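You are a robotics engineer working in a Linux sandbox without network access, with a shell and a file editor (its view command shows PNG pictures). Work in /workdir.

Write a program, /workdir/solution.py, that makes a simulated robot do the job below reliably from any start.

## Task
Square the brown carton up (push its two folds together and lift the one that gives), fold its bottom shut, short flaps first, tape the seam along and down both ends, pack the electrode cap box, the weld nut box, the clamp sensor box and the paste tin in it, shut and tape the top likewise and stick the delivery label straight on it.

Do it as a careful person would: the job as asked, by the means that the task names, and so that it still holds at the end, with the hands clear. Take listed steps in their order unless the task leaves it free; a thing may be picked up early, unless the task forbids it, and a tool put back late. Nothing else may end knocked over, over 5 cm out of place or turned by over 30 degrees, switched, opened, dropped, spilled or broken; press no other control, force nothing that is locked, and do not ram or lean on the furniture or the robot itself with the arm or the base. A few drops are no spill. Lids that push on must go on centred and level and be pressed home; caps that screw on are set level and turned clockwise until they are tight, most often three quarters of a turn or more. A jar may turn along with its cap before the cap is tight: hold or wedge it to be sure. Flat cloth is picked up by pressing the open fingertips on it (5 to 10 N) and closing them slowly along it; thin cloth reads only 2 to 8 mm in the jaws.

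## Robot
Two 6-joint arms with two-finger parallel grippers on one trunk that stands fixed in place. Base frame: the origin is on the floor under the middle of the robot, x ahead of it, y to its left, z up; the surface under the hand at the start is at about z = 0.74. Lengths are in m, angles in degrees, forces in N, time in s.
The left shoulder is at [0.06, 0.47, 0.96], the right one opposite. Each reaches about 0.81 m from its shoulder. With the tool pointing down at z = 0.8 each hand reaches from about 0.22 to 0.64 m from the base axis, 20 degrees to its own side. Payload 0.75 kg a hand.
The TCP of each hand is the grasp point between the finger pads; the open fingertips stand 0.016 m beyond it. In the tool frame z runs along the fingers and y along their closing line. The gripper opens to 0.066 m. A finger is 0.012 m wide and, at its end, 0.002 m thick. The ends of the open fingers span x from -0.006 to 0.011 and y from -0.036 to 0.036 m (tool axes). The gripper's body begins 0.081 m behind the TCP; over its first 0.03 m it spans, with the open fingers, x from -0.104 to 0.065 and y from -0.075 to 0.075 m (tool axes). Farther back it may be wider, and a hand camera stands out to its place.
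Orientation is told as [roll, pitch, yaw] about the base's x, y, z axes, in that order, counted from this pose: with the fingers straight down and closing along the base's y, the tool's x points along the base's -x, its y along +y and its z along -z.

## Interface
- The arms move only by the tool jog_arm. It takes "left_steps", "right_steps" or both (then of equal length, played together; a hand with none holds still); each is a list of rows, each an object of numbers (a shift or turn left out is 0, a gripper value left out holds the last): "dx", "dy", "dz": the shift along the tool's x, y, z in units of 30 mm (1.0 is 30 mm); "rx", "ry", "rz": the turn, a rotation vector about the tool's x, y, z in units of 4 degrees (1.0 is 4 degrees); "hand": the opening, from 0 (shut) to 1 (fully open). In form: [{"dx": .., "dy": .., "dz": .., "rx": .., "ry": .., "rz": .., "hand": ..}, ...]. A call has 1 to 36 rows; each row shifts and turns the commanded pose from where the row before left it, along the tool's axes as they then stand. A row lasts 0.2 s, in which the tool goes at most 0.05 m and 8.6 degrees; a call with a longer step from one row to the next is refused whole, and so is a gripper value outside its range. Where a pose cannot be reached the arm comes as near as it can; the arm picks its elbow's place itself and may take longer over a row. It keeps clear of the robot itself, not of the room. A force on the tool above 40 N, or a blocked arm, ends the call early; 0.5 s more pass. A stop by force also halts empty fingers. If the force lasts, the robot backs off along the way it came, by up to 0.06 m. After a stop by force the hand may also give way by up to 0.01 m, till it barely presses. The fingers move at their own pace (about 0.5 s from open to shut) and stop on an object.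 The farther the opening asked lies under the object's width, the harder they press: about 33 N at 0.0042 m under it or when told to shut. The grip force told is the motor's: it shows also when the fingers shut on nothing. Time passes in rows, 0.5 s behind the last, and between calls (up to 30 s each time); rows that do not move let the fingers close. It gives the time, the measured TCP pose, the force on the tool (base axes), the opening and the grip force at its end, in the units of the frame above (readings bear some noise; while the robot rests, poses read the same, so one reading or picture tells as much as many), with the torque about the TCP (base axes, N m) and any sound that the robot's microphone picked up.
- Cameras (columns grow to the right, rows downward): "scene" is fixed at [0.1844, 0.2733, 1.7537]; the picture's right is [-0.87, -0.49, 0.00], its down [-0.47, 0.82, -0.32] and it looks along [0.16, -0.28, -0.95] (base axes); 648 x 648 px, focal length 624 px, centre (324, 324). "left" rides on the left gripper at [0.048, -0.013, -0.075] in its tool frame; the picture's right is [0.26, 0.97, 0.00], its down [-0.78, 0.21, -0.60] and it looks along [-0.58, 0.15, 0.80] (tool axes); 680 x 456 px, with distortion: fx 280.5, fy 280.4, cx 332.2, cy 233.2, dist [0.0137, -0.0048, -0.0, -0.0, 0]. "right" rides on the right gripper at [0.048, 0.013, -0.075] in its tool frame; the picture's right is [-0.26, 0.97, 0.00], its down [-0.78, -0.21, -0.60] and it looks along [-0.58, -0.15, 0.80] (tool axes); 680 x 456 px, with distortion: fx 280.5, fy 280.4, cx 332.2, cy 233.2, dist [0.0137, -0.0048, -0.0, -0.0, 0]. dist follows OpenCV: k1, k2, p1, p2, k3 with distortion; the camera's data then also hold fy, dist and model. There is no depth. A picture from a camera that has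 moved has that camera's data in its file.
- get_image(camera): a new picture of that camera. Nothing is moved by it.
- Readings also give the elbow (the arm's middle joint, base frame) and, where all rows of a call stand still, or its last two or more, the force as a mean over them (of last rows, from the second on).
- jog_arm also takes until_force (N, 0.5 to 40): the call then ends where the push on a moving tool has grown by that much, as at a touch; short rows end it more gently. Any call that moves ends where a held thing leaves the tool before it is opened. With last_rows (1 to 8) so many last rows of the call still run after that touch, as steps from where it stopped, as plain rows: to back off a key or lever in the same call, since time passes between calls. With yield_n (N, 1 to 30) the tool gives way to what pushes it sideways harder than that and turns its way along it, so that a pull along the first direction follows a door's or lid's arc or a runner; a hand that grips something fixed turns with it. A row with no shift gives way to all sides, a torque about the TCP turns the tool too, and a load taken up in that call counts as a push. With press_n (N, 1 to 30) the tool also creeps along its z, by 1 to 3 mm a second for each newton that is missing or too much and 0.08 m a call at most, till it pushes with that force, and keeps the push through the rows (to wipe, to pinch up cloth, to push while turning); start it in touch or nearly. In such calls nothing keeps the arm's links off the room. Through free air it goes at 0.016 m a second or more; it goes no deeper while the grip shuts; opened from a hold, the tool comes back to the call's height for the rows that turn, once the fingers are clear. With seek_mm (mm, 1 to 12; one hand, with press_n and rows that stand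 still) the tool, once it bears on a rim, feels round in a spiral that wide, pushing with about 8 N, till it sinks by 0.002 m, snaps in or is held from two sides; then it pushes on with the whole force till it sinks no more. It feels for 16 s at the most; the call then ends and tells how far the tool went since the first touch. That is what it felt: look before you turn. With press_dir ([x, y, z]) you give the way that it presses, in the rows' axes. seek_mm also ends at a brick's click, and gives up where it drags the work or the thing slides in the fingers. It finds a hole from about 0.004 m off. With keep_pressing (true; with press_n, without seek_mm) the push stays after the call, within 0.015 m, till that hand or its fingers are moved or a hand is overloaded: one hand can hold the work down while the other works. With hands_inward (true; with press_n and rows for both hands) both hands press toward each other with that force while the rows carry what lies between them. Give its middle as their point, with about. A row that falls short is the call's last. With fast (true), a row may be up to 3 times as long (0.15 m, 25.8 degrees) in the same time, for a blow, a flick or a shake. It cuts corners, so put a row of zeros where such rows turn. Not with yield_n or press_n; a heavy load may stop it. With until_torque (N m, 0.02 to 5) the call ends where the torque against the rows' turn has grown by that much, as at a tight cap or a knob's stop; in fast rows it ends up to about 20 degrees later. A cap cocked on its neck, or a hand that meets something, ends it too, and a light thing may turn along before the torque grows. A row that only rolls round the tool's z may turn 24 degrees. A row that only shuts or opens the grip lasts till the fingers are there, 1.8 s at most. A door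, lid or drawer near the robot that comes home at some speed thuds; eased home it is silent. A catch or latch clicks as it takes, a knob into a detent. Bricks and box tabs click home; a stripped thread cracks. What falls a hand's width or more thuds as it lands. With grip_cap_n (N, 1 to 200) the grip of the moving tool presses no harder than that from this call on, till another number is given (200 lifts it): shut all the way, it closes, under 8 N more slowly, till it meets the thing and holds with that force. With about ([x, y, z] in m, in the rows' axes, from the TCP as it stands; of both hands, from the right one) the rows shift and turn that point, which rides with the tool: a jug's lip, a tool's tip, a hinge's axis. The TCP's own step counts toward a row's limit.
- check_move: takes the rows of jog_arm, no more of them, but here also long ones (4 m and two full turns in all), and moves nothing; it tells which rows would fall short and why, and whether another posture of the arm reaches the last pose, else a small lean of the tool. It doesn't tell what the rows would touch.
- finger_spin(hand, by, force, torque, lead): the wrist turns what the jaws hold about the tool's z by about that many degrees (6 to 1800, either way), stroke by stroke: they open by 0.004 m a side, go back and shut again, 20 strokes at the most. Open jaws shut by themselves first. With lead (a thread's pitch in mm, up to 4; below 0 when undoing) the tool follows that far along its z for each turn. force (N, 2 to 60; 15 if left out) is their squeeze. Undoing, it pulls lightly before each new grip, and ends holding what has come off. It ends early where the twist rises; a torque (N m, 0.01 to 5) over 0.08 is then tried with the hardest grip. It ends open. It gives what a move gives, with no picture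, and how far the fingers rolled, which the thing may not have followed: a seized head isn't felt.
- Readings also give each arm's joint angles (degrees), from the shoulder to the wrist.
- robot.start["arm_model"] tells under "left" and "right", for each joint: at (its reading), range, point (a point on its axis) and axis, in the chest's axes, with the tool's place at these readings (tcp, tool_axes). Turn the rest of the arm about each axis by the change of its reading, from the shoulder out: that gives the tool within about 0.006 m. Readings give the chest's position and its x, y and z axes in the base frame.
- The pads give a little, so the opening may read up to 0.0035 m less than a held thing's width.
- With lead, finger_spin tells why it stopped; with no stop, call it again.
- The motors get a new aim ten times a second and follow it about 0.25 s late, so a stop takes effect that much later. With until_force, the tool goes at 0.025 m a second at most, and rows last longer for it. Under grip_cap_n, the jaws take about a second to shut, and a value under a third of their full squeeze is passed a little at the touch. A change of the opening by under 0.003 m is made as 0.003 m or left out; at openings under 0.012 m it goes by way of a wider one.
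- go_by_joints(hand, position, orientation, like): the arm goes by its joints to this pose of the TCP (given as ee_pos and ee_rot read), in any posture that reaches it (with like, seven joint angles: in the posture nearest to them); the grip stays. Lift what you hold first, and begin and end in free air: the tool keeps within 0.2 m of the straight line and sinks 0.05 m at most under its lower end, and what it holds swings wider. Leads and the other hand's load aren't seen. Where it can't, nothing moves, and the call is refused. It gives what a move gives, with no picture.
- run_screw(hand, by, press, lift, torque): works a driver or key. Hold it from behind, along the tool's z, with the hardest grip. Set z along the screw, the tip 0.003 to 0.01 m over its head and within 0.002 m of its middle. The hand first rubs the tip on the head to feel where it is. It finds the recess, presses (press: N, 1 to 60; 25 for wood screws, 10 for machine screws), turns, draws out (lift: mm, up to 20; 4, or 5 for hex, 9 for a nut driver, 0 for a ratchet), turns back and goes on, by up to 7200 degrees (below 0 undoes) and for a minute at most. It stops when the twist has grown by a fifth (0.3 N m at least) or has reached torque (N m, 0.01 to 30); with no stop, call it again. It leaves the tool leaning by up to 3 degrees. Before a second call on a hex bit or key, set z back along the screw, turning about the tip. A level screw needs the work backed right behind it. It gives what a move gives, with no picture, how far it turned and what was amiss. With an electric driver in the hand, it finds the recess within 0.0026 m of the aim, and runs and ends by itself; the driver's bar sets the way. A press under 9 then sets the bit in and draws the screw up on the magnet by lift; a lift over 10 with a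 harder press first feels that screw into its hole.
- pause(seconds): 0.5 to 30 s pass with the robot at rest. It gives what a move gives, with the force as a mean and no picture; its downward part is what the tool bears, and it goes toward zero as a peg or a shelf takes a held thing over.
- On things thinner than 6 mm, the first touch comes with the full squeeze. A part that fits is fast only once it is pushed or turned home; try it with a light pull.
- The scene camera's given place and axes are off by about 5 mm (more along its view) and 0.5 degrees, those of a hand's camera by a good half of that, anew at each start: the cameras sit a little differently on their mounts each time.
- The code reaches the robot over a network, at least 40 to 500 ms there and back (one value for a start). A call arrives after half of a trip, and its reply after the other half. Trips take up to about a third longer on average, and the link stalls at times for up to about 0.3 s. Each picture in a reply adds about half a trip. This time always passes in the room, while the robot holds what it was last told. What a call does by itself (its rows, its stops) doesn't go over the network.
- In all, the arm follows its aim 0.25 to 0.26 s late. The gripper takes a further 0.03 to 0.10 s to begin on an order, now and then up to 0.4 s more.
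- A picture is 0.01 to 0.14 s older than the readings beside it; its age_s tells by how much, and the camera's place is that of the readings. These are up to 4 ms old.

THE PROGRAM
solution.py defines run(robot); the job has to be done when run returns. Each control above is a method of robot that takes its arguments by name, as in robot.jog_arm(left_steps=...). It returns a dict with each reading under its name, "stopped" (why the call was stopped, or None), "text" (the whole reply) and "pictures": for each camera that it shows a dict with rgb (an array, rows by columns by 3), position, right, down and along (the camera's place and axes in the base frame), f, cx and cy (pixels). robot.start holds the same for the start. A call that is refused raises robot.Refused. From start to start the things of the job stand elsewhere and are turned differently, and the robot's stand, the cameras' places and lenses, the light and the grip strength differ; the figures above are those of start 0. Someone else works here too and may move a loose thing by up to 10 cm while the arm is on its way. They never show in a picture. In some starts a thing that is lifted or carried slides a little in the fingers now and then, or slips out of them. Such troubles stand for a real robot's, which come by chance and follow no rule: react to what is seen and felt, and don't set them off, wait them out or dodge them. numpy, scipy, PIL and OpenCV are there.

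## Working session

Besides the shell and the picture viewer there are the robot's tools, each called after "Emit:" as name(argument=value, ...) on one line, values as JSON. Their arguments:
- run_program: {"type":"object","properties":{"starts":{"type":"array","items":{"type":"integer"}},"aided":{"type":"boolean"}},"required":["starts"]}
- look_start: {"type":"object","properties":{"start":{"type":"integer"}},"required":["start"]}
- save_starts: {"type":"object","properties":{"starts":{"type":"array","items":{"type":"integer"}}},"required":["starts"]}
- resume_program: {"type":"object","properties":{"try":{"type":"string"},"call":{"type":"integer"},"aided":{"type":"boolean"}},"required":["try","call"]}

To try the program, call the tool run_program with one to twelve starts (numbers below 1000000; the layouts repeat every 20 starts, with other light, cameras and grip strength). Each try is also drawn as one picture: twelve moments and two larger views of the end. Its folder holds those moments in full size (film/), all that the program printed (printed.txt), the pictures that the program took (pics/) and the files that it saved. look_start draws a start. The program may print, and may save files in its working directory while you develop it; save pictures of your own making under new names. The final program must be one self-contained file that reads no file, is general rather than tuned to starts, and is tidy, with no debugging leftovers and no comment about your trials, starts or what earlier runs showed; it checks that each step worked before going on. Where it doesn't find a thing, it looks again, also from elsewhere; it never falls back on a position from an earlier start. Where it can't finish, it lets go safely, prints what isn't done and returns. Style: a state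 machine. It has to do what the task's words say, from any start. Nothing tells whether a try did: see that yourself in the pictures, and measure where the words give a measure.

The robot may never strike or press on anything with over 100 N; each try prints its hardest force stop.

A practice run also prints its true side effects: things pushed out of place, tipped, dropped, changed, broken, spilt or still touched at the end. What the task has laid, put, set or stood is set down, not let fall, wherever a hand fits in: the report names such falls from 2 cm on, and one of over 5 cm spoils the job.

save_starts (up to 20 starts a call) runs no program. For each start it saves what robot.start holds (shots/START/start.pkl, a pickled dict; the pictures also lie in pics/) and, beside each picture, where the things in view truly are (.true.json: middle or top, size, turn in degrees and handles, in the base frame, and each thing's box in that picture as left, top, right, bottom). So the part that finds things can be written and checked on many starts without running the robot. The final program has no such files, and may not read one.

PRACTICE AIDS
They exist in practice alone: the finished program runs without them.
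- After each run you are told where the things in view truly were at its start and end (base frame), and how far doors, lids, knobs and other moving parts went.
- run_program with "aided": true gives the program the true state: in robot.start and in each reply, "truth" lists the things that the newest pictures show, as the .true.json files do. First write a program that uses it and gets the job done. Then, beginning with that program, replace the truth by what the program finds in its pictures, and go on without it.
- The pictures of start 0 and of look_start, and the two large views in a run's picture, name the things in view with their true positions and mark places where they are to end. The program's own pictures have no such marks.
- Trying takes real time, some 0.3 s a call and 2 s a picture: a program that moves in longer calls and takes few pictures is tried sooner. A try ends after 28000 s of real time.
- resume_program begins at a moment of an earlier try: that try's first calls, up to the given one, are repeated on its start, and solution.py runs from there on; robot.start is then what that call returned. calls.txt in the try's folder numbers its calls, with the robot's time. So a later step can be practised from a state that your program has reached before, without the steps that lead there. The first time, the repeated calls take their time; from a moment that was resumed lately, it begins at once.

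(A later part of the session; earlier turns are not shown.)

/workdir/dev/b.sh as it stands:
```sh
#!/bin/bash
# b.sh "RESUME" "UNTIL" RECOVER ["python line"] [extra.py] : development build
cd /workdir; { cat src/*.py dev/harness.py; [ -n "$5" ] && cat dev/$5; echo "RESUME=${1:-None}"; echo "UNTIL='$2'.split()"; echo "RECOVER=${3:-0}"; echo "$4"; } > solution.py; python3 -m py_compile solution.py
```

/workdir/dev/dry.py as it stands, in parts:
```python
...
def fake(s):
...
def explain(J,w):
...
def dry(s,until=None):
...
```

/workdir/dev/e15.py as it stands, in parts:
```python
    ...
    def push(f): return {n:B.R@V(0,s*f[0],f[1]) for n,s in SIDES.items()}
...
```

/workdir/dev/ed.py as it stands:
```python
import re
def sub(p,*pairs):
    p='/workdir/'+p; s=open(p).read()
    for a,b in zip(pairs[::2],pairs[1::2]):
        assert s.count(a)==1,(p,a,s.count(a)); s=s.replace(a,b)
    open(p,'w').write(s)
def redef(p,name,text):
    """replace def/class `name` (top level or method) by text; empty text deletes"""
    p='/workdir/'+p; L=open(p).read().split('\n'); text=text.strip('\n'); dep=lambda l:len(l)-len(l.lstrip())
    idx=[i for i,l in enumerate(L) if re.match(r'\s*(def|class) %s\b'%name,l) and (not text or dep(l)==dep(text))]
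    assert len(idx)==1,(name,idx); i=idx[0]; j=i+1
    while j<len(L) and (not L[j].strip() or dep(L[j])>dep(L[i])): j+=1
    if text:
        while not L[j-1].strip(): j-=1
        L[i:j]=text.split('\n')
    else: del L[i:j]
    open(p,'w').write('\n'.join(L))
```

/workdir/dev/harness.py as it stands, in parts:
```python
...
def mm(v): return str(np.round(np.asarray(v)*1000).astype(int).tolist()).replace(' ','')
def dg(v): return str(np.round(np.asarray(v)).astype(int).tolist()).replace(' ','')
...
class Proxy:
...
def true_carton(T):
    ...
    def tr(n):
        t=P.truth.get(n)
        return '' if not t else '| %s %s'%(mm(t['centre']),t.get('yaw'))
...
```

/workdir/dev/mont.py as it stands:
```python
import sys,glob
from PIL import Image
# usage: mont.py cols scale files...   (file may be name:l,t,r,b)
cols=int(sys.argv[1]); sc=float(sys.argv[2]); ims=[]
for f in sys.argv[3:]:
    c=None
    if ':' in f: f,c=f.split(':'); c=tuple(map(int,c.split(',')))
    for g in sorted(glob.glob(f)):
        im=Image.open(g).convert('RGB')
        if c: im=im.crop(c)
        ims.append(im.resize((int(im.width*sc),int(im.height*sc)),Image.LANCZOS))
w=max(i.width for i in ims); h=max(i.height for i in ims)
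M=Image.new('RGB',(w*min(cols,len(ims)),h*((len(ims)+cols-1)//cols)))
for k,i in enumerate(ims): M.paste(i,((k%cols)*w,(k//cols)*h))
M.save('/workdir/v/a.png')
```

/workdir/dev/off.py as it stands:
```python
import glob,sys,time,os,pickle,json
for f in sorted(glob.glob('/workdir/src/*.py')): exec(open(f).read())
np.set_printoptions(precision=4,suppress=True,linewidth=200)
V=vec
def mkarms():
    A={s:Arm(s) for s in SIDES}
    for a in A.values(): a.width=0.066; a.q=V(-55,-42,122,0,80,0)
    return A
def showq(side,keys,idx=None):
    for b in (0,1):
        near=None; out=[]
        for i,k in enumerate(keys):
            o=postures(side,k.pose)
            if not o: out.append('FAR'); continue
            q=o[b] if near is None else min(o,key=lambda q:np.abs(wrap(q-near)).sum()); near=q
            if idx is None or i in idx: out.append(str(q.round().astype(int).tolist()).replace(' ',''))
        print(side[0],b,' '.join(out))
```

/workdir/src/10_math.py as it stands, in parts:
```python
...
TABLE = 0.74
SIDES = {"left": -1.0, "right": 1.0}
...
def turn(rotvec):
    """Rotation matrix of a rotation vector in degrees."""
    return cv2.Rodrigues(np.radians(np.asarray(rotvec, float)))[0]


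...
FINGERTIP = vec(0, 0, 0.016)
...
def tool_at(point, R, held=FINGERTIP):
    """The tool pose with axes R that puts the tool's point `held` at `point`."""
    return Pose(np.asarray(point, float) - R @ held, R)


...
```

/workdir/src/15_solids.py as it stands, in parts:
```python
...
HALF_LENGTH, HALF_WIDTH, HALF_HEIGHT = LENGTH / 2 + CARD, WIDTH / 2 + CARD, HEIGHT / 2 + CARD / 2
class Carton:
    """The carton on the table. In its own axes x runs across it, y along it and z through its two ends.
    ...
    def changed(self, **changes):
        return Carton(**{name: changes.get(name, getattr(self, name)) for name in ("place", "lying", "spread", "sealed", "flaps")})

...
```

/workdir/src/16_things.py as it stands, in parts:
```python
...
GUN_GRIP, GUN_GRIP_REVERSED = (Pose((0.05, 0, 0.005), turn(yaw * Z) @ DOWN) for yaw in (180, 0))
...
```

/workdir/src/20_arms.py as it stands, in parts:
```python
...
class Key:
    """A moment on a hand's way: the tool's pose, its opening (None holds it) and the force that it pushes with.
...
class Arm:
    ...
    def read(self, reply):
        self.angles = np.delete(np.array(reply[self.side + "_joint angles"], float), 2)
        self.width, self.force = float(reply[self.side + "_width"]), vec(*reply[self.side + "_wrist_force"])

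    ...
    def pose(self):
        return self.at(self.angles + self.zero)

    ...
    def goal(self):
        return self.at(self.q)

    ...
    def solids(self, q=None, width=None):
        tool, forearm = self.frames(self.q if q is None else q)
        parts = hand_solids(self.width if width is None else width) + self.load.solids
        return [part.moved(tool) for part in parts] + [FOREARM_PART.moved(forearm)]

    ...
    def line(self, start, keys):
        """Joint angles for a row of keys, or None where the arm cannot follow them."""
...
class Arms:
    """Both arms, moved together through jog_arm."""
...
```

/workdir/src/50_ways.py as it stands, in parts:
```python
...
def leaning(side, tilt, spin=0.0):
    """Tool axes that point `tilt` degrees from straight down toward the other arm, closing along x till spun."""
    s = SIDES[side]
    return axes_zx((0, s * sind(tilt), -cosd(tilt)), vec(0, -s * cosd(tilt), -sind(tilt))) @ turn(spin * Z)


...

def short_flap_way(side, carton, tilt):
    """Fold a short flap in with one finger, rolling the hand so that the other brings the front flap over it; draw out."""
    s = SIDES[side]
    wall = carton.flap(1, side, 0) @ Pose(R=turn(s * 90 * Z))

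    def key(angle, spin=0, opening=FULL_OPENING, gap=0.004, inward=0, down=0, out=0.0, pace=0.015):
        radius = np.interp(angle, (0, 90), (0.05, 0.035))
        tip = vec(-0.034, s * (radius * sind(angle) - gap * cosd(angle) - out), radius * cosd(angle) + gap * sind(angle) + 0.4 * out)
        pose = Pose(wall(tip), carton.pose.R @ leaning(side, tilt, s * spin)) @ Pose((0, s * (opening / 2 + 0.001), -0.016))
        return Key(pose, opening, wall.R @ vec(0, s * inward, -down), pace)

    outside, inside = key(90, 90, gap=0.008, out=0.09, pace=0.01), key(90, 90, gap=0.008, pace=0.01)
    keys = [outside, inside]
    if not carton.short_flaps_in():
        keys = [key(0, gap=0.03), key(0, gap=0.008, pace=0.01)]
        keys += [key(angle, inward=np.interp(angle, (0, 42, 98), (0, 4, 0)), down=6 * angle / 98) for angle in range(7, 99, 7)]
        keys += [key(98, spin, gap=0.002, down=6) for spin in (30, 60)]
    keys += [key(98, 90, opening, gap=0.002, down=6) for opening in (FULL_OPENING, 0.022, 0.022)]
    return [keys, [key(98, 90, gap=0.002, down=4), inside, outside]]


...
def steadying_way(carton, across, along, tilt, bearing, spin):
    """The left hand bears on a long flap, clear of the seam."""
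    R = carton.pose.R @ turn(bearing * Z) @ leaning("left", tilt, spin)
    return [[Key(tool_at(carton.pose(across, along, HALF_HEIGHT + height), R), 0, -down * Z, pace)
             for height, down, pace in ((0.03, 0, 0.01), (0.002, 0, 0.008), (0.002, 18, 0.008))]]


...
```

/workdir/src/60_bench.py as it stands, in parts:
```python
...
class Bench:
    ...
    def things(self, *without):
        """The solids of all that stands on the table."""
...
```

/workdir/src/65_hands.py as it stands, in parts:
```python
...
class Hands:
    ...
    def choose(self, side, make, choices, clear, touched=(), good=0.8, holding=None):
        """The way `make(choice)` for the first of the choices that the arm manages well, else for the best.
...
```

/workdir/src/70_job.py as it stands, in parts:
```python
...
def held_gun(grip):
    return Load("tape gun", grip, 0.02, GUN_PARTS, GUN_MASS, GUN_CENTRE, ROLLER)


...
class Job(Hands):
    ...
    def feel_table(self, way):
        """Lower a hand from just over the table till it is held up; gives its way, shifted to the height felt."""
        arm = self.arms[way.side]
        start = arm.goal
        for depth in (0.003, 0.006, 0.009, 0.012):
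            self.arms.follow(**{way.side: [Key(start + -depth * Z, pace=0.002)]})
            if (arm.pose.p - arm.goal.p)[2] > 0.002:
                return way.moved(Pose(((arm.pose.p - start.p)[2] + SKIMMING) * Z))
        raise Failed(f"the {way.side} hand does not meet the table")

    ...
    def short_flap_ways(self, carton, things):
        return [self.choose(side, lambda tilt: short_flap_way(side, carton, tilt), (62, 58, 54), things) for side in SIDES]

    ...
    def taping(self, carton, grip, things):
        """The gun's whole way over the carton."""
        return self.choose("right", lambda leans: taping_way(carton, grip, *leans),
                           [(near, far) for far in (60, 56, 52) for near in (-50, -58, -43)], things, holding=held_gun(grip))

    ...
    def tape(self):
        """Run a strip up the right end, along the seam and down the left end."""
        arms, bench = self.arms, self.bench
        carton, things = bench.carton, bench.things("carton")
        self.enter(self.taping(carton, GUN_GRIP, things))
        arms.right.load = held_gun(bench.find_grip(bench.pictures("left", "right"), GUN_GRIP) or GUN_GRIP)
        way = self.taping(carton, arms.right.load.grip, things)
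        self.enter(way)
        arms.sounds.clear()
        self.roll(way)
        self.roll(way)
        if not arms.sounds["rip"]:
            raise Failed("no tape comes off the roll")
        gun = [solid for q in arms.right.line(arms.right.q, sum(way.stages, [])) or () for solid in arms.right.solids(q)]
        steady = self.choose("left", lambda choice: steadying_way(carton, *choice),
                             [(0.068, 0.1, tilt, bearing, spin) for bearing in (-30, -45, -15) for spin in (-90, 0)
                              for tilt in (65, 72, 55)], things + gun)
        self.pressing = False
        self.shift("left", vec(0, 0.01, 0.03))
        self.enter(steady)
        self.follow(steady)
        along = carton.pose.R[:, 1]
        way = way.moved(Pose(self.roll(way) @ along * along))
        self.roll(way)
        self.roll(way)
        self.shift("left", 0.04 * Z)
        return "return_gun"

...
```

View /workdir/v/a.png

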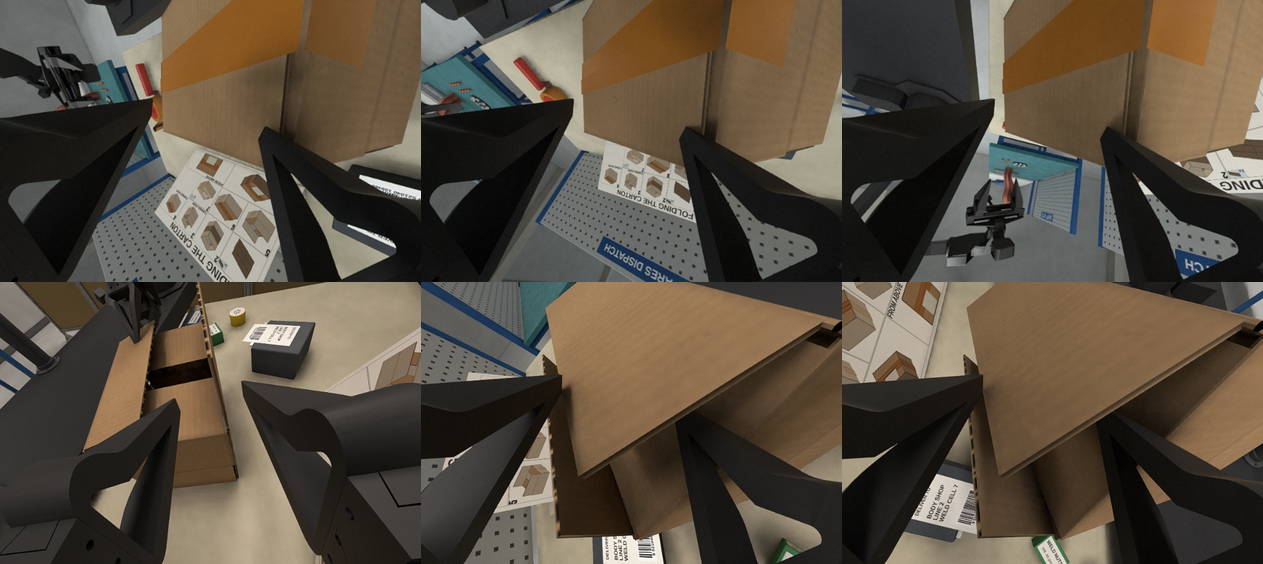

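```bash
cd /workdir/runs; python3 ../dev/mont.py 2 1.6 099_start6/pics/183_left.png:100,30,520,340 099_start14/pics/$(ls 099_start14/pics | grep left.png | tail -3 | head -1):100,30,520,340 099_start6/pics/161_right.png:130,0,550,310 099_start6/pics/164_right.png:100,0,520,310; awk '/== fold_short/,/FAILED/' 099_start14/log.txt | cut -c1-120 | head -12; grep -h -A2 '== fold_short' 099_start{1,3,4,5,7,8}/log.txt | grep enter | cut -c1-40 | tr '\n' ';'
```

```text
#135 t392 cpu24 pic53 == fold_short
   #140 t400 carton ok (371,-198,17.3) sp89 [0,1,2,1] | (374,-194,18.0) z876 sp88.6
   #140 enter l 0.6 54 r 1.0 62
   #145 t412 carton ok (373,-197,17.2) sp89 [0,1,2,1] | (374,-194,18.0) z876 sp88.6
    #148 f (370,-194,18.4) z876 sp87.7 b[72,93,0,102] [8,-22,0] [1,5,14]
    #150 f (370,-192,19.1) z879 sp87.7 b[72,88,0,101] [2,-8,2] [-10,3,-1]
   #153 t433 carton ok (367,-194,18.6) sp89 [73,88,-1,92] | (370,-192,19.1) z879 sp87.7 b[72,88,0,101]
#153 t433 cpu26 pic63 == fold_long
   #153 enter r 1.0 30
   #156 t439 carton ok (363,-195,18.1) sp90 [73,87,-3,92] | (370,-190,19.3) z879 sp87.7 b[72,88,0,101]
    #158 f (370,-190,19.3) z879 sp87.7 b[72,88,0,101] [1,-5,2] [17,2,-3]
    #161 f (368,-191,19.0) z879 sp87.7 b[72,89,75,101] [0,-4,3] [3,2,8]
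   #138 enter l 0.6 54 r 1.0 62;   #389 enter l 0.9 62 r 1.0 62;   #425 enter l 1.0 62 r 1.0 62;   #148 enter l 0.6 54 r 1.0 62;   #367 enter l 0.9 62 r 1.0 62;   #126 enter l 0.2 54 r 1.0 62;   #135 enter l 0.6 54 r 1.0 62;   #357 enter l 1.0 62 r 1.0 62;   #143 enter l 0.4 62 r 1.0 62;   #387 enter l 0.9 62 r 1.0 62;   #127 enter l 0.6 54 r 1.0 62;
```

View /workdir/v/a.png

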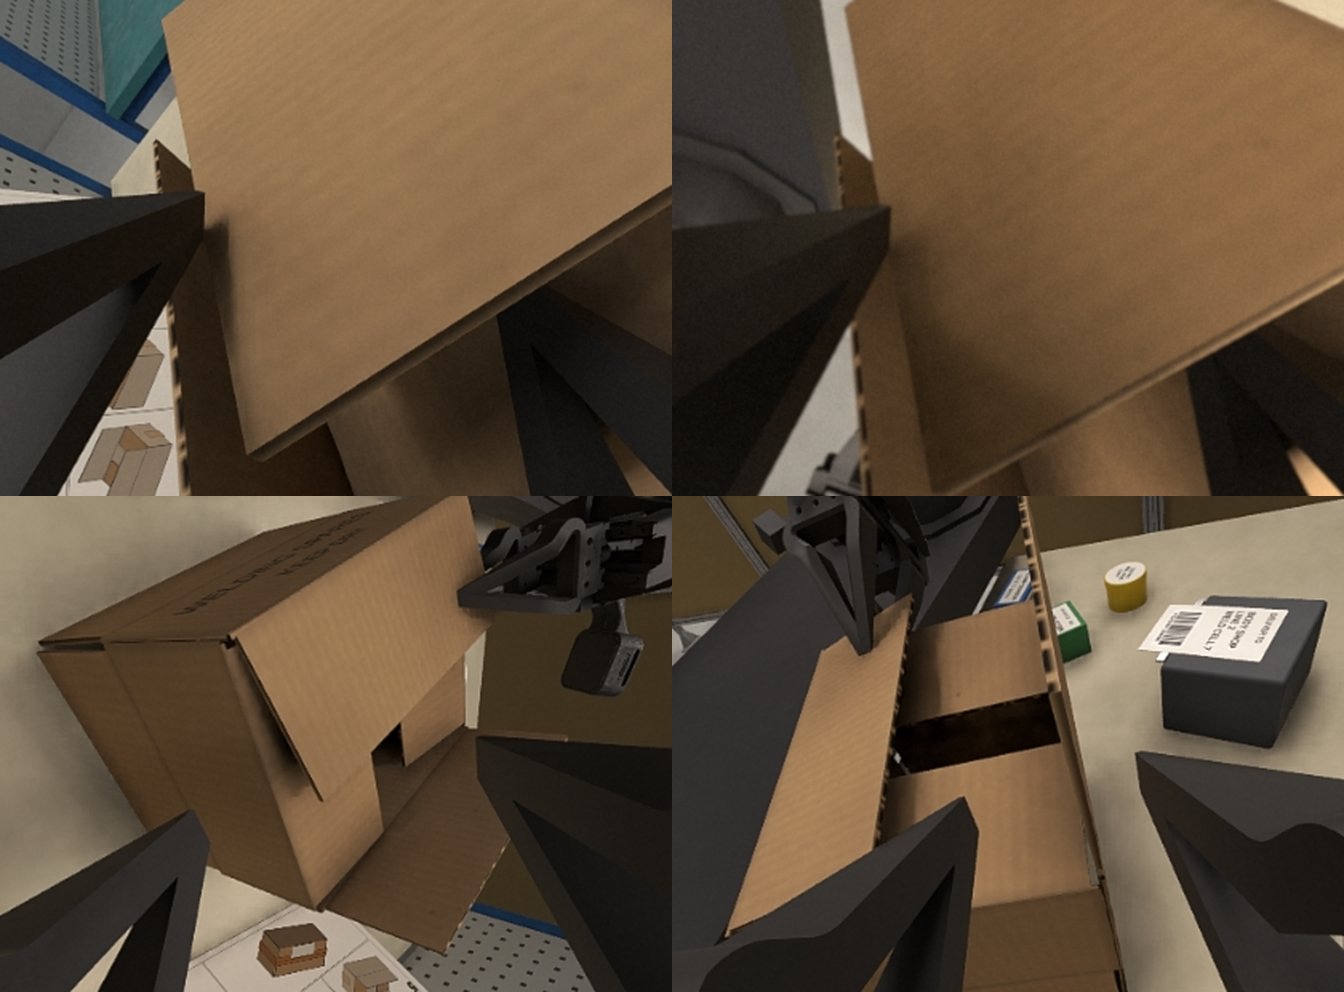

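```bash
cd /workdir; for s in 1 2 3 4 5 6 7 8 14; do awk -v s=$s '/== fold_short/{f=1} f&&/enter/{t=$5} f&&/ f \(/{print s,t,$6,$7,$(NF-1),$NF; f=0}' runs/099_start$s/log.txt; done | head -20; cat > dev/t2.py <<'E'
exec(open('/workdir/dev/dry.py').read().split("if __name__")[0])
J=fake(4); b=J.bench
for it in b.items: it.pose=None
b.gun=None
for spot in ((0.355,-0.16,18),(0.375,-0.195,18),(0.375,-0.175,14)):
  b.carton=Carton(spot)
  for tilt in (62,58,54):
    w=J.choose('left',lambda t:short_flap_way('left',b.carton,t),[tilt],b.things('carton'))
    print(spot,tilt,explain(J,w))
E
python3 dev/t2.py
```

```text
1 54 b[71,92,0,102] [6,-13,0] [6,-13,0] [-2,6,11]
1 62 b[90,90,90,90] t[0,95,73,93] [3,-6,7] [-9,2,14]
1 62 b[90,90,90,90] t[1,95,72,90] [3,-9,8] [-11,2,14]
2 54 b[75,92,-1,103] t[2,0,0,0] [9,-19,1] [2,6,18]
3 54 b[74,93,0,103] [6,-15,0] [6,-15,0] [0,6,18]
3 62 b[90,90,90,90] t[0,95,72,92] [6,-14,7] [-7,2,20]
4 54 b[74,90,-1,103] t[3,0,0,0] [10,-22,0] [-4,4,20]
5 54 b[74,93,0,103] [1,-1,0] [1,-1,0] [4,2,9]
5 62 b[90,90,90,90] t[-1,95,71,88] [2,-8,7] [-9,2,18]
6 54 b[75,94,1,102] t[2,0,0,0] [9,-16,0] [-5,4,16]
7 62 b[73,93,0,94] [1,-5,5] [1,-5,5] [1,4,10]
7 62 b[90,90,90,90] t[-1,95,72,91] [2,-8,6] [-12,2,11]
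8 54 b[73,94,0,103] [8,-18,0] [8,-18,0] [1,5,16]
14 54 b[72,93,0,102] [8,-22,0] [8,-22,0] [1,5,14]
(0.355, -0.16, 18) 62 l0.2q[69,16,107,-26,-5,25]@4/29
(0.355, -0.16, 18) 58 l0.0q[70,21,101,83,2,-84]@10/29
(0.355, -0.16, 18) 54 l0.2q[70,24,99,27,4,-28]@15/29
(0.375, -0.195, 18) 62 l0.1q[69,24,95,106,3,-108]@6/29
(0.375, -0.195, 18) 58 l0.1q[69,30,90,59,3,-61]@15/29
(0.375, -0.195, 18) 54 l0.6q[69,30,87,17,9,-19]@15/29
(0.375, -0.175, 14) 62 l0.7q[65,22,100,106,10,-112]@7/29
(0.375, -0.175, 14) 58 l0.6q[65,26,96,89,9,-95]@14/29
(0.375, -0.175, 14) 54 l0.7q[66,27,93,53,11,-59]@15/29
```

```bash
cd /workdir; python3 - <<'E'
exec(open('/workdir/dev/ed.py').read())
W='src/50_ways.py'
sub(W,'def short_flap_way(side, carton, tilt):','def short_flap_way(side, carton, bearing, tilt=62):')
sub(W,'carton.pose.R @ leaning(side, tilt, s * spin))','carton.pose.R @ turn(bearing * Z) @ leaning(side, tilt, s * spin))')
E
cat > dev/t2.py <<'E'
exec(open('/workdir/dev/dry.py').read().split("if __name__")[0])
for lay,spot in ((4,(0.355,-0.16,18)),(5,(0.375,-0.195,18)),(1,(0.365,-0.19,13)),(12,(0.375,-0.195,18))):
  J=fake(lay); b=J.bench
  for it in b.items: it.pose=None
  b.gun=None
  for sealed in (0,1):
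    b.carton=c=Carton(spot,sealed=sealed); things=b.things('carton')
    print(spot,sealed,[(be,round(J.choose('left',lambda t:short_flap_way('left',c,t),[be],things).merit,1)) for be in (-15,-10,-5,0,5,10,15)])
    b.carton=c=c.changed(flaps=[90]*4)
    way=J.taping(c,GUN_GRIP,things); r=copy.copy(J.arms.right); r.load=held_gun(GUN_GRIP)
    gun=[s for q in r.line(way.path[0],sum(way.stages,[]))[8:] for s in r.solids(q)]
    for tilt in (72,76): print('   ',tilt,[(be,sp,round(J.choose('left',lambda t:steadying_way(c,0.068,0.1,tilt,be,sp),[be],things+gun).merit,1)) for be in (-15,-30,-45) for sp in (-90,90)])
E
python3 dev/t2.py | sed 's/np.float64//g; s/ //g'
```

```text
(0.355,-0.16,18)0[(-15,(1.0)),(-10,(1.0)),(-5,(0.7)),(0,(0.2)),(5,(-0.1)),(10,(0.3)),(15,(0.8))]
72[(-15,-90,-0.1),(-15,90,-1.0),(-30,-90,(1.0)),(-30,90,-0.4),(-45,-90,(1.0)),(-45,90,(0.9))]
76[(-15,-90,-0.1),(-15,90,-1.0),(-30,-90,(1.0)),(-30,90,-0.3),(-45,-90,(1.0)),(-45,90,(0.9))]
(0.355,-0.16,18)1[(-15,(1.0)),(-10,(1.0)),(-5,(0.9)),(0,0.8),(5,0.4),(10,-0.1),(15,-0.2)]
72[(-15,-90,-0.1),(-15,90,-1.0),(-30,-90,(1.0)),(-30,90,-0.4),(-45,-90,(0.9)),(-45,90,(0.9))]
76[(-15,-90,-0.1),(-15,90,-1.0),(-30,-90,(1.0)),(-30,90,-0.3),(-45,-90,(0.7)),(-45,90,(0.7))]
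(0.375,-0.195,18)0[(-15,(1.0)),(-10,(1.0)),(-5,(0.6)),(0,(0.1)),(5,(-0.1)),(10,(0.1)),(15,(0.7))]
72[(-15,-90,-0.1),(-15,90,-1.0),(-30,-90,(1.0)),(-30,90,-0.4),(-45,-90,(0.4)),(-45,90,(0.3))]
76[(-15,-90,-0.1),(-15,90,-1.0),(-30,-90,(1.0)),(-30,90,-0.3),(-45,-90,(0.5)),(-45,90,(0.4))]
(0.375,-0.195,18)1[(-15,(1.0)),(-10,(1.0)),(-5,(0.9)),(0,(0.6)),(5,(0.5)),(10,(0.6)),(15,0.7)]
72[(-15,-90,-0.1),(-15,90,-1.0),(-30,-90,(1.0)),(-30,90,-0.4),(-45,-90,0.0),(-45,90,0.0)]
76[(-15,-90,-0.1),(-15,90,-1.0),(-30,-90,(0.9)),(-30,90,-0.3),(-45,-90,(0.0)),(-45,90,(0.0))]
(0.365,-0.19,13)0[(-15,(1.0)),(-10,(1.0)),(-5,(1.0)),(0,(0.6)),(5,(0.1)),(10,-inf),(15,(0.1))]
72[(-15,-90,-0.1),(-15,90,-1.0),(-30,-90,(1.0)),(-30,90,-0.4),(-45,-90,(-0.7)),(-45,90,(-0.8))]
76[(-15,-90,-0.1),(-15,90,-1.0),(-30,-90,(1.0)),(-30,90,-0.3),(-45,-90,(-0.5)),(-45,90,(-0.6))]
(0.365,-0.19,13)1[(-15,(1.0)),(-10,(1.0)),(-5,(1.0)),(0,(0.9)),(5,(0.7)),(10,(0.6)),(15,(0.7))]
72[(-15,-90,-0.1),(-15,90,-1.0),(-30,-90,(0.8)),(-30,90,-0.4),(-45,-90,-inf),(-45,90,-inf)]
76[(-15,-90,-0.1),(-15,90,-1.0),(-30,-90,(0.7)),(-30,90,-0.3),(-45,-90,-inf),(-45,90,-inf)]
(0.375,-0.195,18)0[(-15,(1.0)),(-10,(1.0)),(-5,(0.6)),(0,(0.1)),(5,(-0.1)),(10,(0.1)),(15,(0.7))]
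72[(-15,-90,-0.1),(-15,90,-1.0),(-30,-90,(1.0)),(-30,90,-0.4),(-45,-90,(0.4)),(-45,90,(0.3))]
76[(-15,-90,-0.1),(-15,90,-1.0),(-30,-90,(1.0)),(-30,90,-0.3),(-45,-90,(0.5)),(-45,90,(0.4))]
(0.375,-0.195,18)1[(-15,(1.0)),(-10,(1.0)),(-5,(0.9)),(0,(0.6)),(5,(0.5)),(10,(0.6)),(15,0.7)]
72[(-15,-90,-0.1),(-15,90,-1.0),(-30,-90,0.2),(-30,90,-0.4),(-45,-90,-0.2),(-45,90,-0.2)]
76[(-15,-90,-0.1),(-15,90,-1.0),(-30,-90,0.2),(-30,90,-0.3),(-45,-90,-0.5),(-45,90,-0.5)]
```

```bash
cd /workdir; python3 - <<'E'
exec(open('/workdir/dev/ed.py').read())
W='src/50_ways.py'; J='src/70_job.py'
sub(W,'def short_flap_way(side, carton, bearing, tilt=62):','def short_flap_way(side, carton, bearing):')
sub(W,'leaning(side, tilt, s * spin))','leaning(side, 62, s * spin))')
sub(J,'lambda tilt: short_flap_way(side, carton, tilt), (62, 58, 54), things)','lambda bearing: short_flap_way(side, carton, SIDES[side] * bearing), (0, 5, 10, 15), things)')
redef(W,'steadying_way','''def steadying_way(carton, across, bearing, tilt):
    """The left hand bears on the end of a long flap, clear of the seam; with its flank, since a fingertip would dig in."""
    R = carton.pose.R @ turn(bearing * Z) @ leaning("left", tilt, -90)
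    return [[Key(tool_at(carton.pose(across, 0.098, HALF_HEIGHT + height), R), 0, -down * Z, pace)
             for height, down, pace in ((0.03, 0, 0.01), (0.005, 0, 0.008), (0.005, 15, 0.008))]]
''')
sub(J,'''                             [(0.068, 0.1, tilt, bearing, spin) for bearing in (-30, -45, -15) for spin in (-90, 0)
                              for tilt in (65, 72, 55)], things + gun)''','''                             [(across, bearing, tilt) for tilt in (74, 70) for bearing in (-30, -24, -37) for across in (0.066, 0.06)], things + gun)''')
E
for s in 0 1 3; do echo "-- $s"; awk '/== square/,/== stand/' runs/099_start$s/log.txt | grep -v -E '== |flat_carton' | sed 's/P\[[^]]*\]\[[^]]*\],//g; s/ z7[0-9]* / /' | cut -c1-110 | head -$((s==0?32:15)); done; for s in 2 4 5 6 7 8 14; do grep slack runs/099_start$s/log.txt | tr '\n' ' '; echo; done
```

```text
-- 0
   #54 enter l 1.0 (0,-0.01,40) r 1.0 (0,-0.03)
    #61 f (364,-164,-14.5) sp2.0 [-5,5,5] [-5,0,6]
   STOP #64 t179 stopped in row 2 (right hand): the force on the tool passed its limit at 43 N (the readings a
   FAILED #64 stopped in row 2 (right hand): the force on the tool passed its limit at 43 N (the readings are 
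square: stopped in row 2 (right hand): the force on the tool passed its limit at 43 N (the readings are from a
   #70 enter l 1.0 (0,-0.01,40) r 0.8 (0,-0.01)
    #79 f (364,-164,-14.5) sp2.0 [-7,6,7] [-5,0,5]
    #84 f (365,-163,-14.7) sp2.0 [1,11,4] [-3,-9,-1]
    #86 f (370,-152,-15.0) sp2.0 [10,6,1] [-6,-12,-7]
   slack 13.3
   FAILED #87 the fold does not give ['square']
square: the fold does not give
   #92 enter l 1.0 (0,-0.01,40) r 0.8 (0,-0.01)
    #99 f (363,-164,-15.5) sp2.0 [-10,8,7] [-6,-1,5]
    #104 f (364,-162,-15.2) sp2.0 [-4,15,4] [-7,-7,2]
    #106 f (369,-150,-16.2) sp2.0 [-4,15,4] [-5,-13,-6]
   slack 14.8
   FAILED #107 the fold does not give ['square']
square: the fold does not give
   #112 enter l 1.0 (0,-0.01,40) r 1.0 (0,-0.01)
    #119 f (362,-162,-15.9) sp2.0 [-6,6,6] [-5,0,6]
    #124 f (366,-162,-16.2) sp2.0 [-9,17,6] [-6,-9,4]
    #126 f (370,-152,-17.0) sp2.0 [7,6,1] [-6,-13,-6]
   slack 14.5
   FAILED #127 the fold does not give ['square']
square: the fold does not give
not done: square the carton up, shut and tape the bottom, pack the electrode cap box, pack the weld nut box, p
end #134 t285 cpu28
-- 1
   #44 enter l 1.0 (30,-0.03,40) r 0.9 (15,-0.01)
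    #51 f (374,-244,-13.4) sp2.0 [-3,4,6] [-6,2,6]
    #57 f (375,-242,-13.5) sp2.0 [-4,15,7] [0,-9,0]
    #59 f (382,-234,-13.4) sp2.0 [-1,12,8] [-4,-13,-7]
   slack 14.0
   FAILED #60 the fold does not give ['square']
square: the fold does not give
   #65 enter l 1.0 (30,-0.03,40) r 0.9 (15,-0.01)
    #72 f (377,-242,-13.4) sp2.0 [-4,6,8] [-5,1,6]
    #78 f (377,-238,-13.5) sp2.0 [-5,16,6] [0,-8,0]
    #80 f (380,-229,-13.8) sp28.0 [-2,13,7] [-2,-7,-7]
   slack 2.2
    #82 f (384,-218,-13.5) z802 sp43.7 [6,-1,-12] [-1,-6,-6]
    #85 f (381,-237,-13.9) sp13.8 [0,-2,-6] [1,-1,-9]
   #90 t202 carton ok (377,-237,-13.6) sp12 [0,0,0,0] | (381,-237,-13.9) sp13.8
-- 3
   #55 enter l 0.2 (30,-0.03,33) r 1.0 (40,-0.03)
    #62 f (480,-232,-12.4) sp2.0 [-11,10,4] [-5,1,5]
    #66 f (482,-226,-12.9) sp2.0 [-1,10,4] [-5,-9,3]
    #68 f (488,-216,-13.7) sp14.7 [2,9,2] [-3,-10,-6]
   slack 10.7
   FAILED #69 the fold does not give ['square']
square: the fold does not give
   #74 enter l 0.2 (30,-0.03,40) r 1.0 (40,-0.03)
    #83 f (485,-224,-13.3) sp2.0 [-8,7,6] [-6,1,6]
    #87 f (487,-220,-13.7) sp2.0 [-6,15,5] [-6,-9,3]
    #89 f (489,-209,-14.4) sp28.1 [-7,13,5] [-2,-7,-6]
   slack 2.6
    #91 f (493,-198,-13.9) z802 sp43.2 [17,-7,-12] [-1,-5,-5]
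    #94 f (489,-218,-14.2) sp13.6 [2,-2,-8] [-1,2,-7]
   #101 t295 carton ok (497,-215,-14.1) sp14 [0,0,0,0] | (489,-218,-14.2) sp13.6
   slack 1.8    slack -1.0 
   slack 2.6    slack 0.4 
   slack 1.0    slack -0.1 
   slack 1.9    slack 2.1 
   slack 0.6    slack -0.6 
   slack 2.1    slack 1.0 
   slack 2.1    slack -0.3 
```

```bash
cd /workdir; cat dev/x11.py; ls runs/099_start0/*.pkl | xargs -n1 basename | tr '\n' ' '; sed -n '66,74p' runs/099_start0/calls.txt | cut -c1-200; grep -n '== ' runs/099_start0/log.txt | head
```

```text
_sq=Job.square
def _square(self):
    fo=Hands.follow; n=[0]; P=self.robot
    def follow(s,*ways):
        n[0]+=1
        undo=trace(s,P,1,('scene',)) if n[0] in (2,3,4) else lambda:0
        try: fo(s,*ways)
        finally: undo()
        if n[0]==5: snap(s); print(true_carton(P.truth)); raise SystemExit
    Hands.follow=follow
    try: return _sq(self)
    finally: Hands.follow=fo
Job.square=_square
state_0.pkl state_107.pkl state_112.pkl state_127.pkl state_34.pkl state_44.pkl state_54.pkl state_64.pkl state_70.pkl state_87.pkl state_92.pkl 66 182.0 s jog_arm
67 183.0 s jog_arm
68 184.7 s jog_arm
69 186.4 s jog_arm
70 188.1 s jog_arm
71 189.6 s jog_arm
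72 190.4 s go_by_joints
73 191.7 s jog_arm
74 192.6 s go_by_joints
1:#0 t0 cpu0 pic0 == survey
9:#34 t87 cpu18 pic15 == clear
14:#44 t135 cpu23 pic17 == clear
19:#54 t160 cpu24 pic19 == clear
20:#54 t160 cpu24 pic19 == square
27:#64 t179 cpu25 pic23 == recover
28:#70 t188 cpu25 pic23 == clear
29:#70 t188 cpu25 pic23 == square
38:#87 t210 cpu26 pic29 == recover
39:#92 t217 cpu26 pic29 == clear
```

```bash
cd /workdir; cat > dev/x13.py <<'E'
_fo=Arms.follow
def _follow(self,**tr):
    P=self.robot; who=[sys._getframe(i).f_code.co_name for i in (1,2)]
    if 'feel_table' in who or 'square' in who and len(tr)==2:
        n=len(next(iter(tr.values())))
        for i in range(n):
            try: _fo(self,**{s:k[i:i+1] for s,k in tr.items()})
            finally:
                big=len(tr)==2 and any(k[i].push.any() for k in tr.values())
                if big: P.get_image(camera='right')
                if big or len(tr)==1 or i==n-1: print('  #%d'%P.n,*['%s y%d z%.1f e%s F%s'%(s[0],self[s].pose(FINGERTIP)[1]*1000,(self[s].pose(FINGERTIP)[2]-TABLE)*1000,mm(self[s].pose.p-self[s].goal.p),dg(self[s].force)) for s in tr],true_carton(P.truth)[:40] if big else '')
            if big and P.truth['brown carton left wall']['now']>20: raise SystemExit
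    else: _fo(self,**tr)
Arms.follow=_follow
E
dev/b.sh "('099_start0',54)" "recover stand" 0 "" x13.py
```

```text
(no output)
```

Emit:
resume_program(try="099_start0", call=54, aided=true)

```text
start 0: the program ran to its end; ended at 189 s after 15 calls; force stops 1, the hardest at 44 N; side effects: none; picture: runs/100_start0/film.png
truly, at the start (base frame, m): brown carton middle [0.385, -0.082, 0.742], turned -104.0 degrees; electrode cap box middle [0.302, 0.171, 0.754], turned 52.0 degrees; brown carton inside top [0.342, -0.071, 0.828], turned -104.0 degrees; weld nut box middle [0.308, 0.353, 0.759], turned 37.0 degrees; clamp sensor box middle [0.39, 0.128, 0.757], turned 82.0 degrees; paste tin middle [0.551, 0.081, 0.758], turned -179.0 degrees; delivery label middle [0.517, 0.269, 0.815], turned -55.0 degrees; label feeder middle [0.538, 0.284, 0.777], turned -55.0 degrees; brown carton left bottom flap middle [0.307, -0.025, 0.749], turned to 0.0 degrees (shut 90.0, open 0.0); brown carton front bottom flap middle [0.294, -0.058, 0.742], turned to 0.0 degrees (shut 90.0, open 0.0); brown carton left wall middle [0.394, -0.048, 0.749], turned to 2.0 degrees (shut 90.0, open 0.0); brown carton back bottom flap middle [0.252, -0.223, 0.752], turned to 0.0 degrees (shut 90.0, open 0.0); brown carton back wall middle [0.343, -0.246, 0.752], turned to 178.0 degrees (shut 90.0, open 0.0); brown carton left top flap middle [0.481, -0.07, 0.749], turned to 0.0 degrees (shut 90.0, open 0.0); brown carton front top flap middle [0.476, -0.105, 0.742], turned to 0.0 degrees (shut 90.0, open 0.0); brown carton back top flap middle [0.434, -0.27, 0.752], turned to 0.0 degrees (shut 90.0, open 0.0)
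truly, at the end (base frame, m): brown carton middle [0.385, -0.082, 0.742], turned -104.0 degrees; electrode cap box middle [0.302, 0.171, 0.754], turned 52.0 degrees; brown carton inside top [0.342, -0.071, 0.828], turned -104.0 degrees; clamp sensor box middle [0.393, 0.32, 0.757], turned 30.0 degrees; paste tin middle [0.234, 0.242, 0.758], turned 61.0 degrees; delivery label middle [0.517, 0.269, 0.815], turned -55.0 degrees; brown carton left wall middle [0.394, -0.048, 0.749], turned to 2.0 degrees (shut 90.0, open 0.0); brown carton right wall middle [0.334, -0.28, 0.745], turned to 2.0 degrees (shut 90.0, open 0.0); brown carton right bottom flap middle [0.247, -0.258, 0.745], turned to -0.0 degrees (shut 90.0, open 0.0); brown carton left bottom flap middle [0.307, -0.025, 0.749], turned to 0.0 degrees (shut 90.0, open 0.0); brown carton left top flap middle [0.481, -0.07, 0.749], turned to 0.0 degrees (shut 90.0, open 0.0); brown carton back wall middle [0.343, -0.246, 0.752], turned to 178.0 degrees (shut 90.0, open 0.0); brown carton back bottom flap middle [0.252, -0.223, 0.752], turned to 0.0 degrees (shut 90.0, open 0.0); brown carton front bottom flap middle [0.294, -0.058, 0.742], turned to 0.0 degrees (shut 90.0, open 0.0); brown carton front top flap middle [0.476, -0.105, 0.742], turned to 0.0 degrees (shut 90.0, open 0.0); brown carton back top flap middle [0.434, -0.27, 0.752], turned to 0.0 degrees (shut 90.0, open 0.0)
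truly, parts that move: brown carton left bottom flap turns from 90 (shut) to 0 (open) degrees: 0 at the start, 0 to 0 on the way, 0 at the end; brown carton front bottom flap turns from 90 (shut) to 0 (open) degrees: 0 at the start, 0 to 0 on the way, 0 at the end; brown carton left wall turns from 90 (shut) to 0 (open) degrees: 2 at the start, 2 to 2 on the way, 2 at the end; brown carton back bottom flap turns from 90 (shut) to 0 (open) degrees: 0 at the start, 0 to 0 on the way, 0 at the end; brown carton back wall turns from 90 (shut) to 0 (open) degrees: 178 at the start, 178 to 178 on the way, 178 at the end; brown carton left top flap turns from 90 (shut) to 0 (open) degrees: 0 at the start, 0 to 0 on the way, 0 at the end; brown carton front top flap turns from 90 (shut) to 0 (open) degrees: 0 at the start, 0 to 0 on the way, 0 at the end; brown carton back top flap turns from 90 (shut) to 0 (open) degrees: 0 at the start, 0 to 0 on the way, 0 at the end
```

```bash
cd /workdir; cut -c1-150 runs/100_start0/log.txt
```

```text
#54 t0 cpu0 pic0 == square
   #54 enter l 1.0 (P[380,-190,740][180,0,175],0,-0.01,40) r 1.0 (P[380,-190,740][180,0,175],0,-0.03)
   #60 t179 flat_carton ok (367,-165,-15.0) sp2 [0,0,0,0] | (364,-164,-14.5) z747 sp2.0
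  #63 l y47 z3.8 e[1,0,2] F[-8,8,8] r y-371 z1.9 e[0,0,0] F[-4,1,5] 
  #64 l y46 z3.8 e[1,0,5] F[-10,10,12] 
  #65 r y-372 z-0.0 e[0,-1,1] F[-8,-5,20] 
   STOP #66 t187 stopped in row 2 (right hand): the force on the tool passed its limit at 44 N (the readings are from after the stop); the commanded p
  #66 r y-370 z1.6 e[0,0,0] F[-2,2,3] 
   FAILED #66 stopped in row 2 (right hand): the force on the tool passed its limit at 44 N (the readings are from after the stop); the commanded pose
(364,-164,-14.5) z747 sp2.0
end #69 t187 cpu0
```

```bash
cd /workdir; python3 - <<'E'
exec(open('/workdir/dev/ed.py').read())
J='src/70_job.py'
sub(J,'''        start = arm.goal
        for depth in (0.003, 0.006, 0.009, 0.012):''','''        start, free = arm.goal, arm.force[2]
        for depth in np.arange(0.002, 0.013, 0.002):''')
sub(J,'''            if (arm.pose.p - arm.goal.p)[2] > 0.002:''','''            if (arm.pose.p - arm.goal.p)[2] > 0.002 or arm.force[2] > free + 10:''')
E
dev/b.sh "('099_start0',54)" "recover stand" 0 "" x13.py
```

```text
(no output)
```

Emit:
resume_program(try="099_start0", call=54, aided=true)

```text
start 0: the program ran to its end; ended at 199 s after 29 calls; force stops 0; side effects: spares is still touched; spares right is still touched; spares back is still touched; picture: runs/101_start0/film.png
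truly, at the start (base frame, m): brown carton middle [0.385, -0.082, 0.742], turned -104.0 degrees; electrode cap box middle [0.302, 0.171, 0.754], turned 52.0 degrees; brown carton inside top [0.342, -0.071, 0.828], turned -104.0 degrees; weld nut box middle [0.308, 0.353, 0.759], turned 37.0 degrees; clamp sensor box middle [0.39, 0.128, 0.757], turned 82.0 degrees; paste tin middle [0.551, 0.081, 0.758], turned -179.0 degrees; delivery label middle [0.517, 0.269, 0.815], turned -55.0 degrees; label feeder middle [0.538, 0.284, 0.777], turned -55.0 degrees; brown carton left bottom flap middle [0.307, -0.025, 0.749], turned to 0.0 degrees (shut 90.0, open 0.0); brown carton front bottom flap middle [0.294, -0.058, 0.742], turned to 0.0 degrees (shut 90.0, open 0.0); brown carton left wall middle [0.394, -0.048, 0.749], turned to 2.0 degrees (shut 90.0, open 0.0); brown carton back bottom flap middle [0.252, -0.223, 0.752], turned to 0.0 degrees (shut 90.0, open 0.0); brown carton back wall middle [0.343, -0.246, 0.752], turned to 178.0 degrees (shut 90.0, open 0.0); brown carton left top flap middle [0.481, -0.07, 0.749], turned to 0.0 degrees (shut 90.0, open 0.0); brown carton front top flap middle [0.476, -0.105, 0.742], turned to 0.0 degrees (shut 90.0, open 0.0); brown carton back top flap middle [0.434, -0.27, 0.752], turned to 0.0 degrees (shut 90.0, open 0.0)
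truly, at the end (base frame, m): brown carton middle [0.389, -0.081, 0.742], turned -106.0 degrees; electrode cap box middle [0.302, 0.171, 0.754], turned 52.0 degrees; brown carton inside top [0.346, -0.069, 0.829], turned -106.0 degrees; clamp sensor box middle [0.393, 0.32, 0.757], turned 30.0 degrees; paste tin middle [0.234, 0.242, 0.758], turned 61.0 degrees; delivery label middle [0.517, 0.269, 0.815], turned -55.0 degrees; brown carton left wall middle [0.4, -0.041, 0.776], turned to 21.1 degrees (shut 90.0, open 0.0); brown carton right wall middle [0.335, -0.274, 0.773], turned to 21.1 degrees (shut 90.0, open 0.0); brown carton right bottom flap middle [0.248, -0.249, 0.772], turned to -0.0 degrees (shut 90.0, open 0.0); brown carton left bottom flap middle [0.314, -0.017, 0.776], turned to 0.0 degrees (shut 90.0, open 0.0); brown carton back wall middle [0.346, -0.234, 0.807], turned to 158.9 degrees (shut 90.0, open 0.0); brown carton left top flap middle [0.487, -0.066, 0.776], turned to 0.0 degrees (shut 90.0, open 0.0); brown carton back bottom flap middle [0.256, -0.208, 0.807], turned to 0.0 degrees (shut 90.0, open 0.0); brown carton front bottom flap middle [0.299, -0.056, 0.742], turned to 0.0 degrees (shut 90.0, open 0.0); brown carton front top flap middle [0.479, -0.107, 0.742], turned to 0.0 degrees (shut 90.0, open 0.0); brown carton back top flap middle [0.436, -0.259, 0.807], turned to 0.0 degrees (shut 90.0, open 0.0)
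truly, parts that move: brown carton left bottom flap turns from 90 (shut) to 0 (open) degrees: 0 at the start, 0 to 0 on the way, 0 at the end; brown carton front bottom flap turns from 90 (shut) to 0 (open) degrees: 0 at the start, 0 to 0 on the way, 0 at the end; brown carton left wall turns from 90 (shut) to 0 (open) degrees: 2 at the start, 2 to 21.1 on the way, 21.1 at the end; brown carton back bottom flap turns from 90 (shut) to 0 (open) degrees: 0 at the start, 0 to 0 on the way, 0 at the end; brown carton back wall turns from 90 (shut) to 0 (open) degrees: 178 at the start, 158.9 to 178 on the way, 158.9 at the end; brown carton left top flap turns from 90 (shut) to 0 (open) degrees: 0 at the start, 0 to 0 on the way, 0 at the end; brown carton front top flap turns from 90 (shut) to 0 (open) degrees: 0 at the start, 0 to 0 on the way, 0 at the end; brown carton back top flap turns from 90 (shut) to 0 (open) degrees: 0 at the start, 0 to 0 on the way, 0 at the end
```

```bash
cd /workdir; cut -c1-150 runs/101_start0/log.txt | tail -n +4
```

```text
  #63 l y47 z4.5 e[1,0,3] F[-8,7,8] r y-371 z1.7 e[1,0,0] F[-4,1,6] 
  #64 l y47 z4.3 e[1,0,5] F[-11,12,11] 
  #65 r y-372 z0.1 e[2,-1,1] F[-6,-2,13] 
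  #66 r y-372 z0.0 e[2,-1,2] F[-9,-4,22] 
  #69 l y46 z4.2 e[-1,1,-1] F[-8,6,5] r y-367 z6.2 e[0,0,0] F[-4,-1,5] (364,-164,-14.5) z747 sp2.0
  #71 l y45 z4.3 e[1,4,-1] F[-7,7,5] r y-355 z6.5 e[0,0,1] F[-5,-2,6] (364,-164,-14.5) z747 sp2.0
  #73 l y38 z4.0 e[-4,-4,-2] F[-3,13,5] r y-353 z6.4 e[1,2,0] F[-6,-10,5] (368,-163,-15.3) z747 sp2.0
  #75 l y38 z4.0 e[-4,-4,-2] F[-1,16,4] r y-352 z17.6 e[2,2,1] F[2,-14,-9] (368,-162,-15.6) z752 sp5.7
  #77 l y39 z4.0 e[-3,-3,-2] F[-2,17,3] r y-349 z26.9 e[-1,4,2] F[0,-14,-9] (368,-161,-15.7) z757 sp8.9
  #79 l y39 z4.4 e[-2,-3,-1] F[4,12,1] r y-347 z35.8 e[-2,4,2] F[1,-12,-9] (367,-160,-15.9) z760 sp11.3
  #81 l y39 z4.0 e[-3,-3,-2] F[4,10,1] r y-345 z47.2 e[-1,3,2] F[0,-12,-7] (368,-159,-16.1) z766 sp15.3
  #83 l y38 z4.9 e[-3,-4,-1] F[5,8,1] r y-341 z63.5 e[-2,2,1] F[-5,-10,-6] (368,-158,-15.6) z774 sp21.1
end #83 t199 cpu0
```

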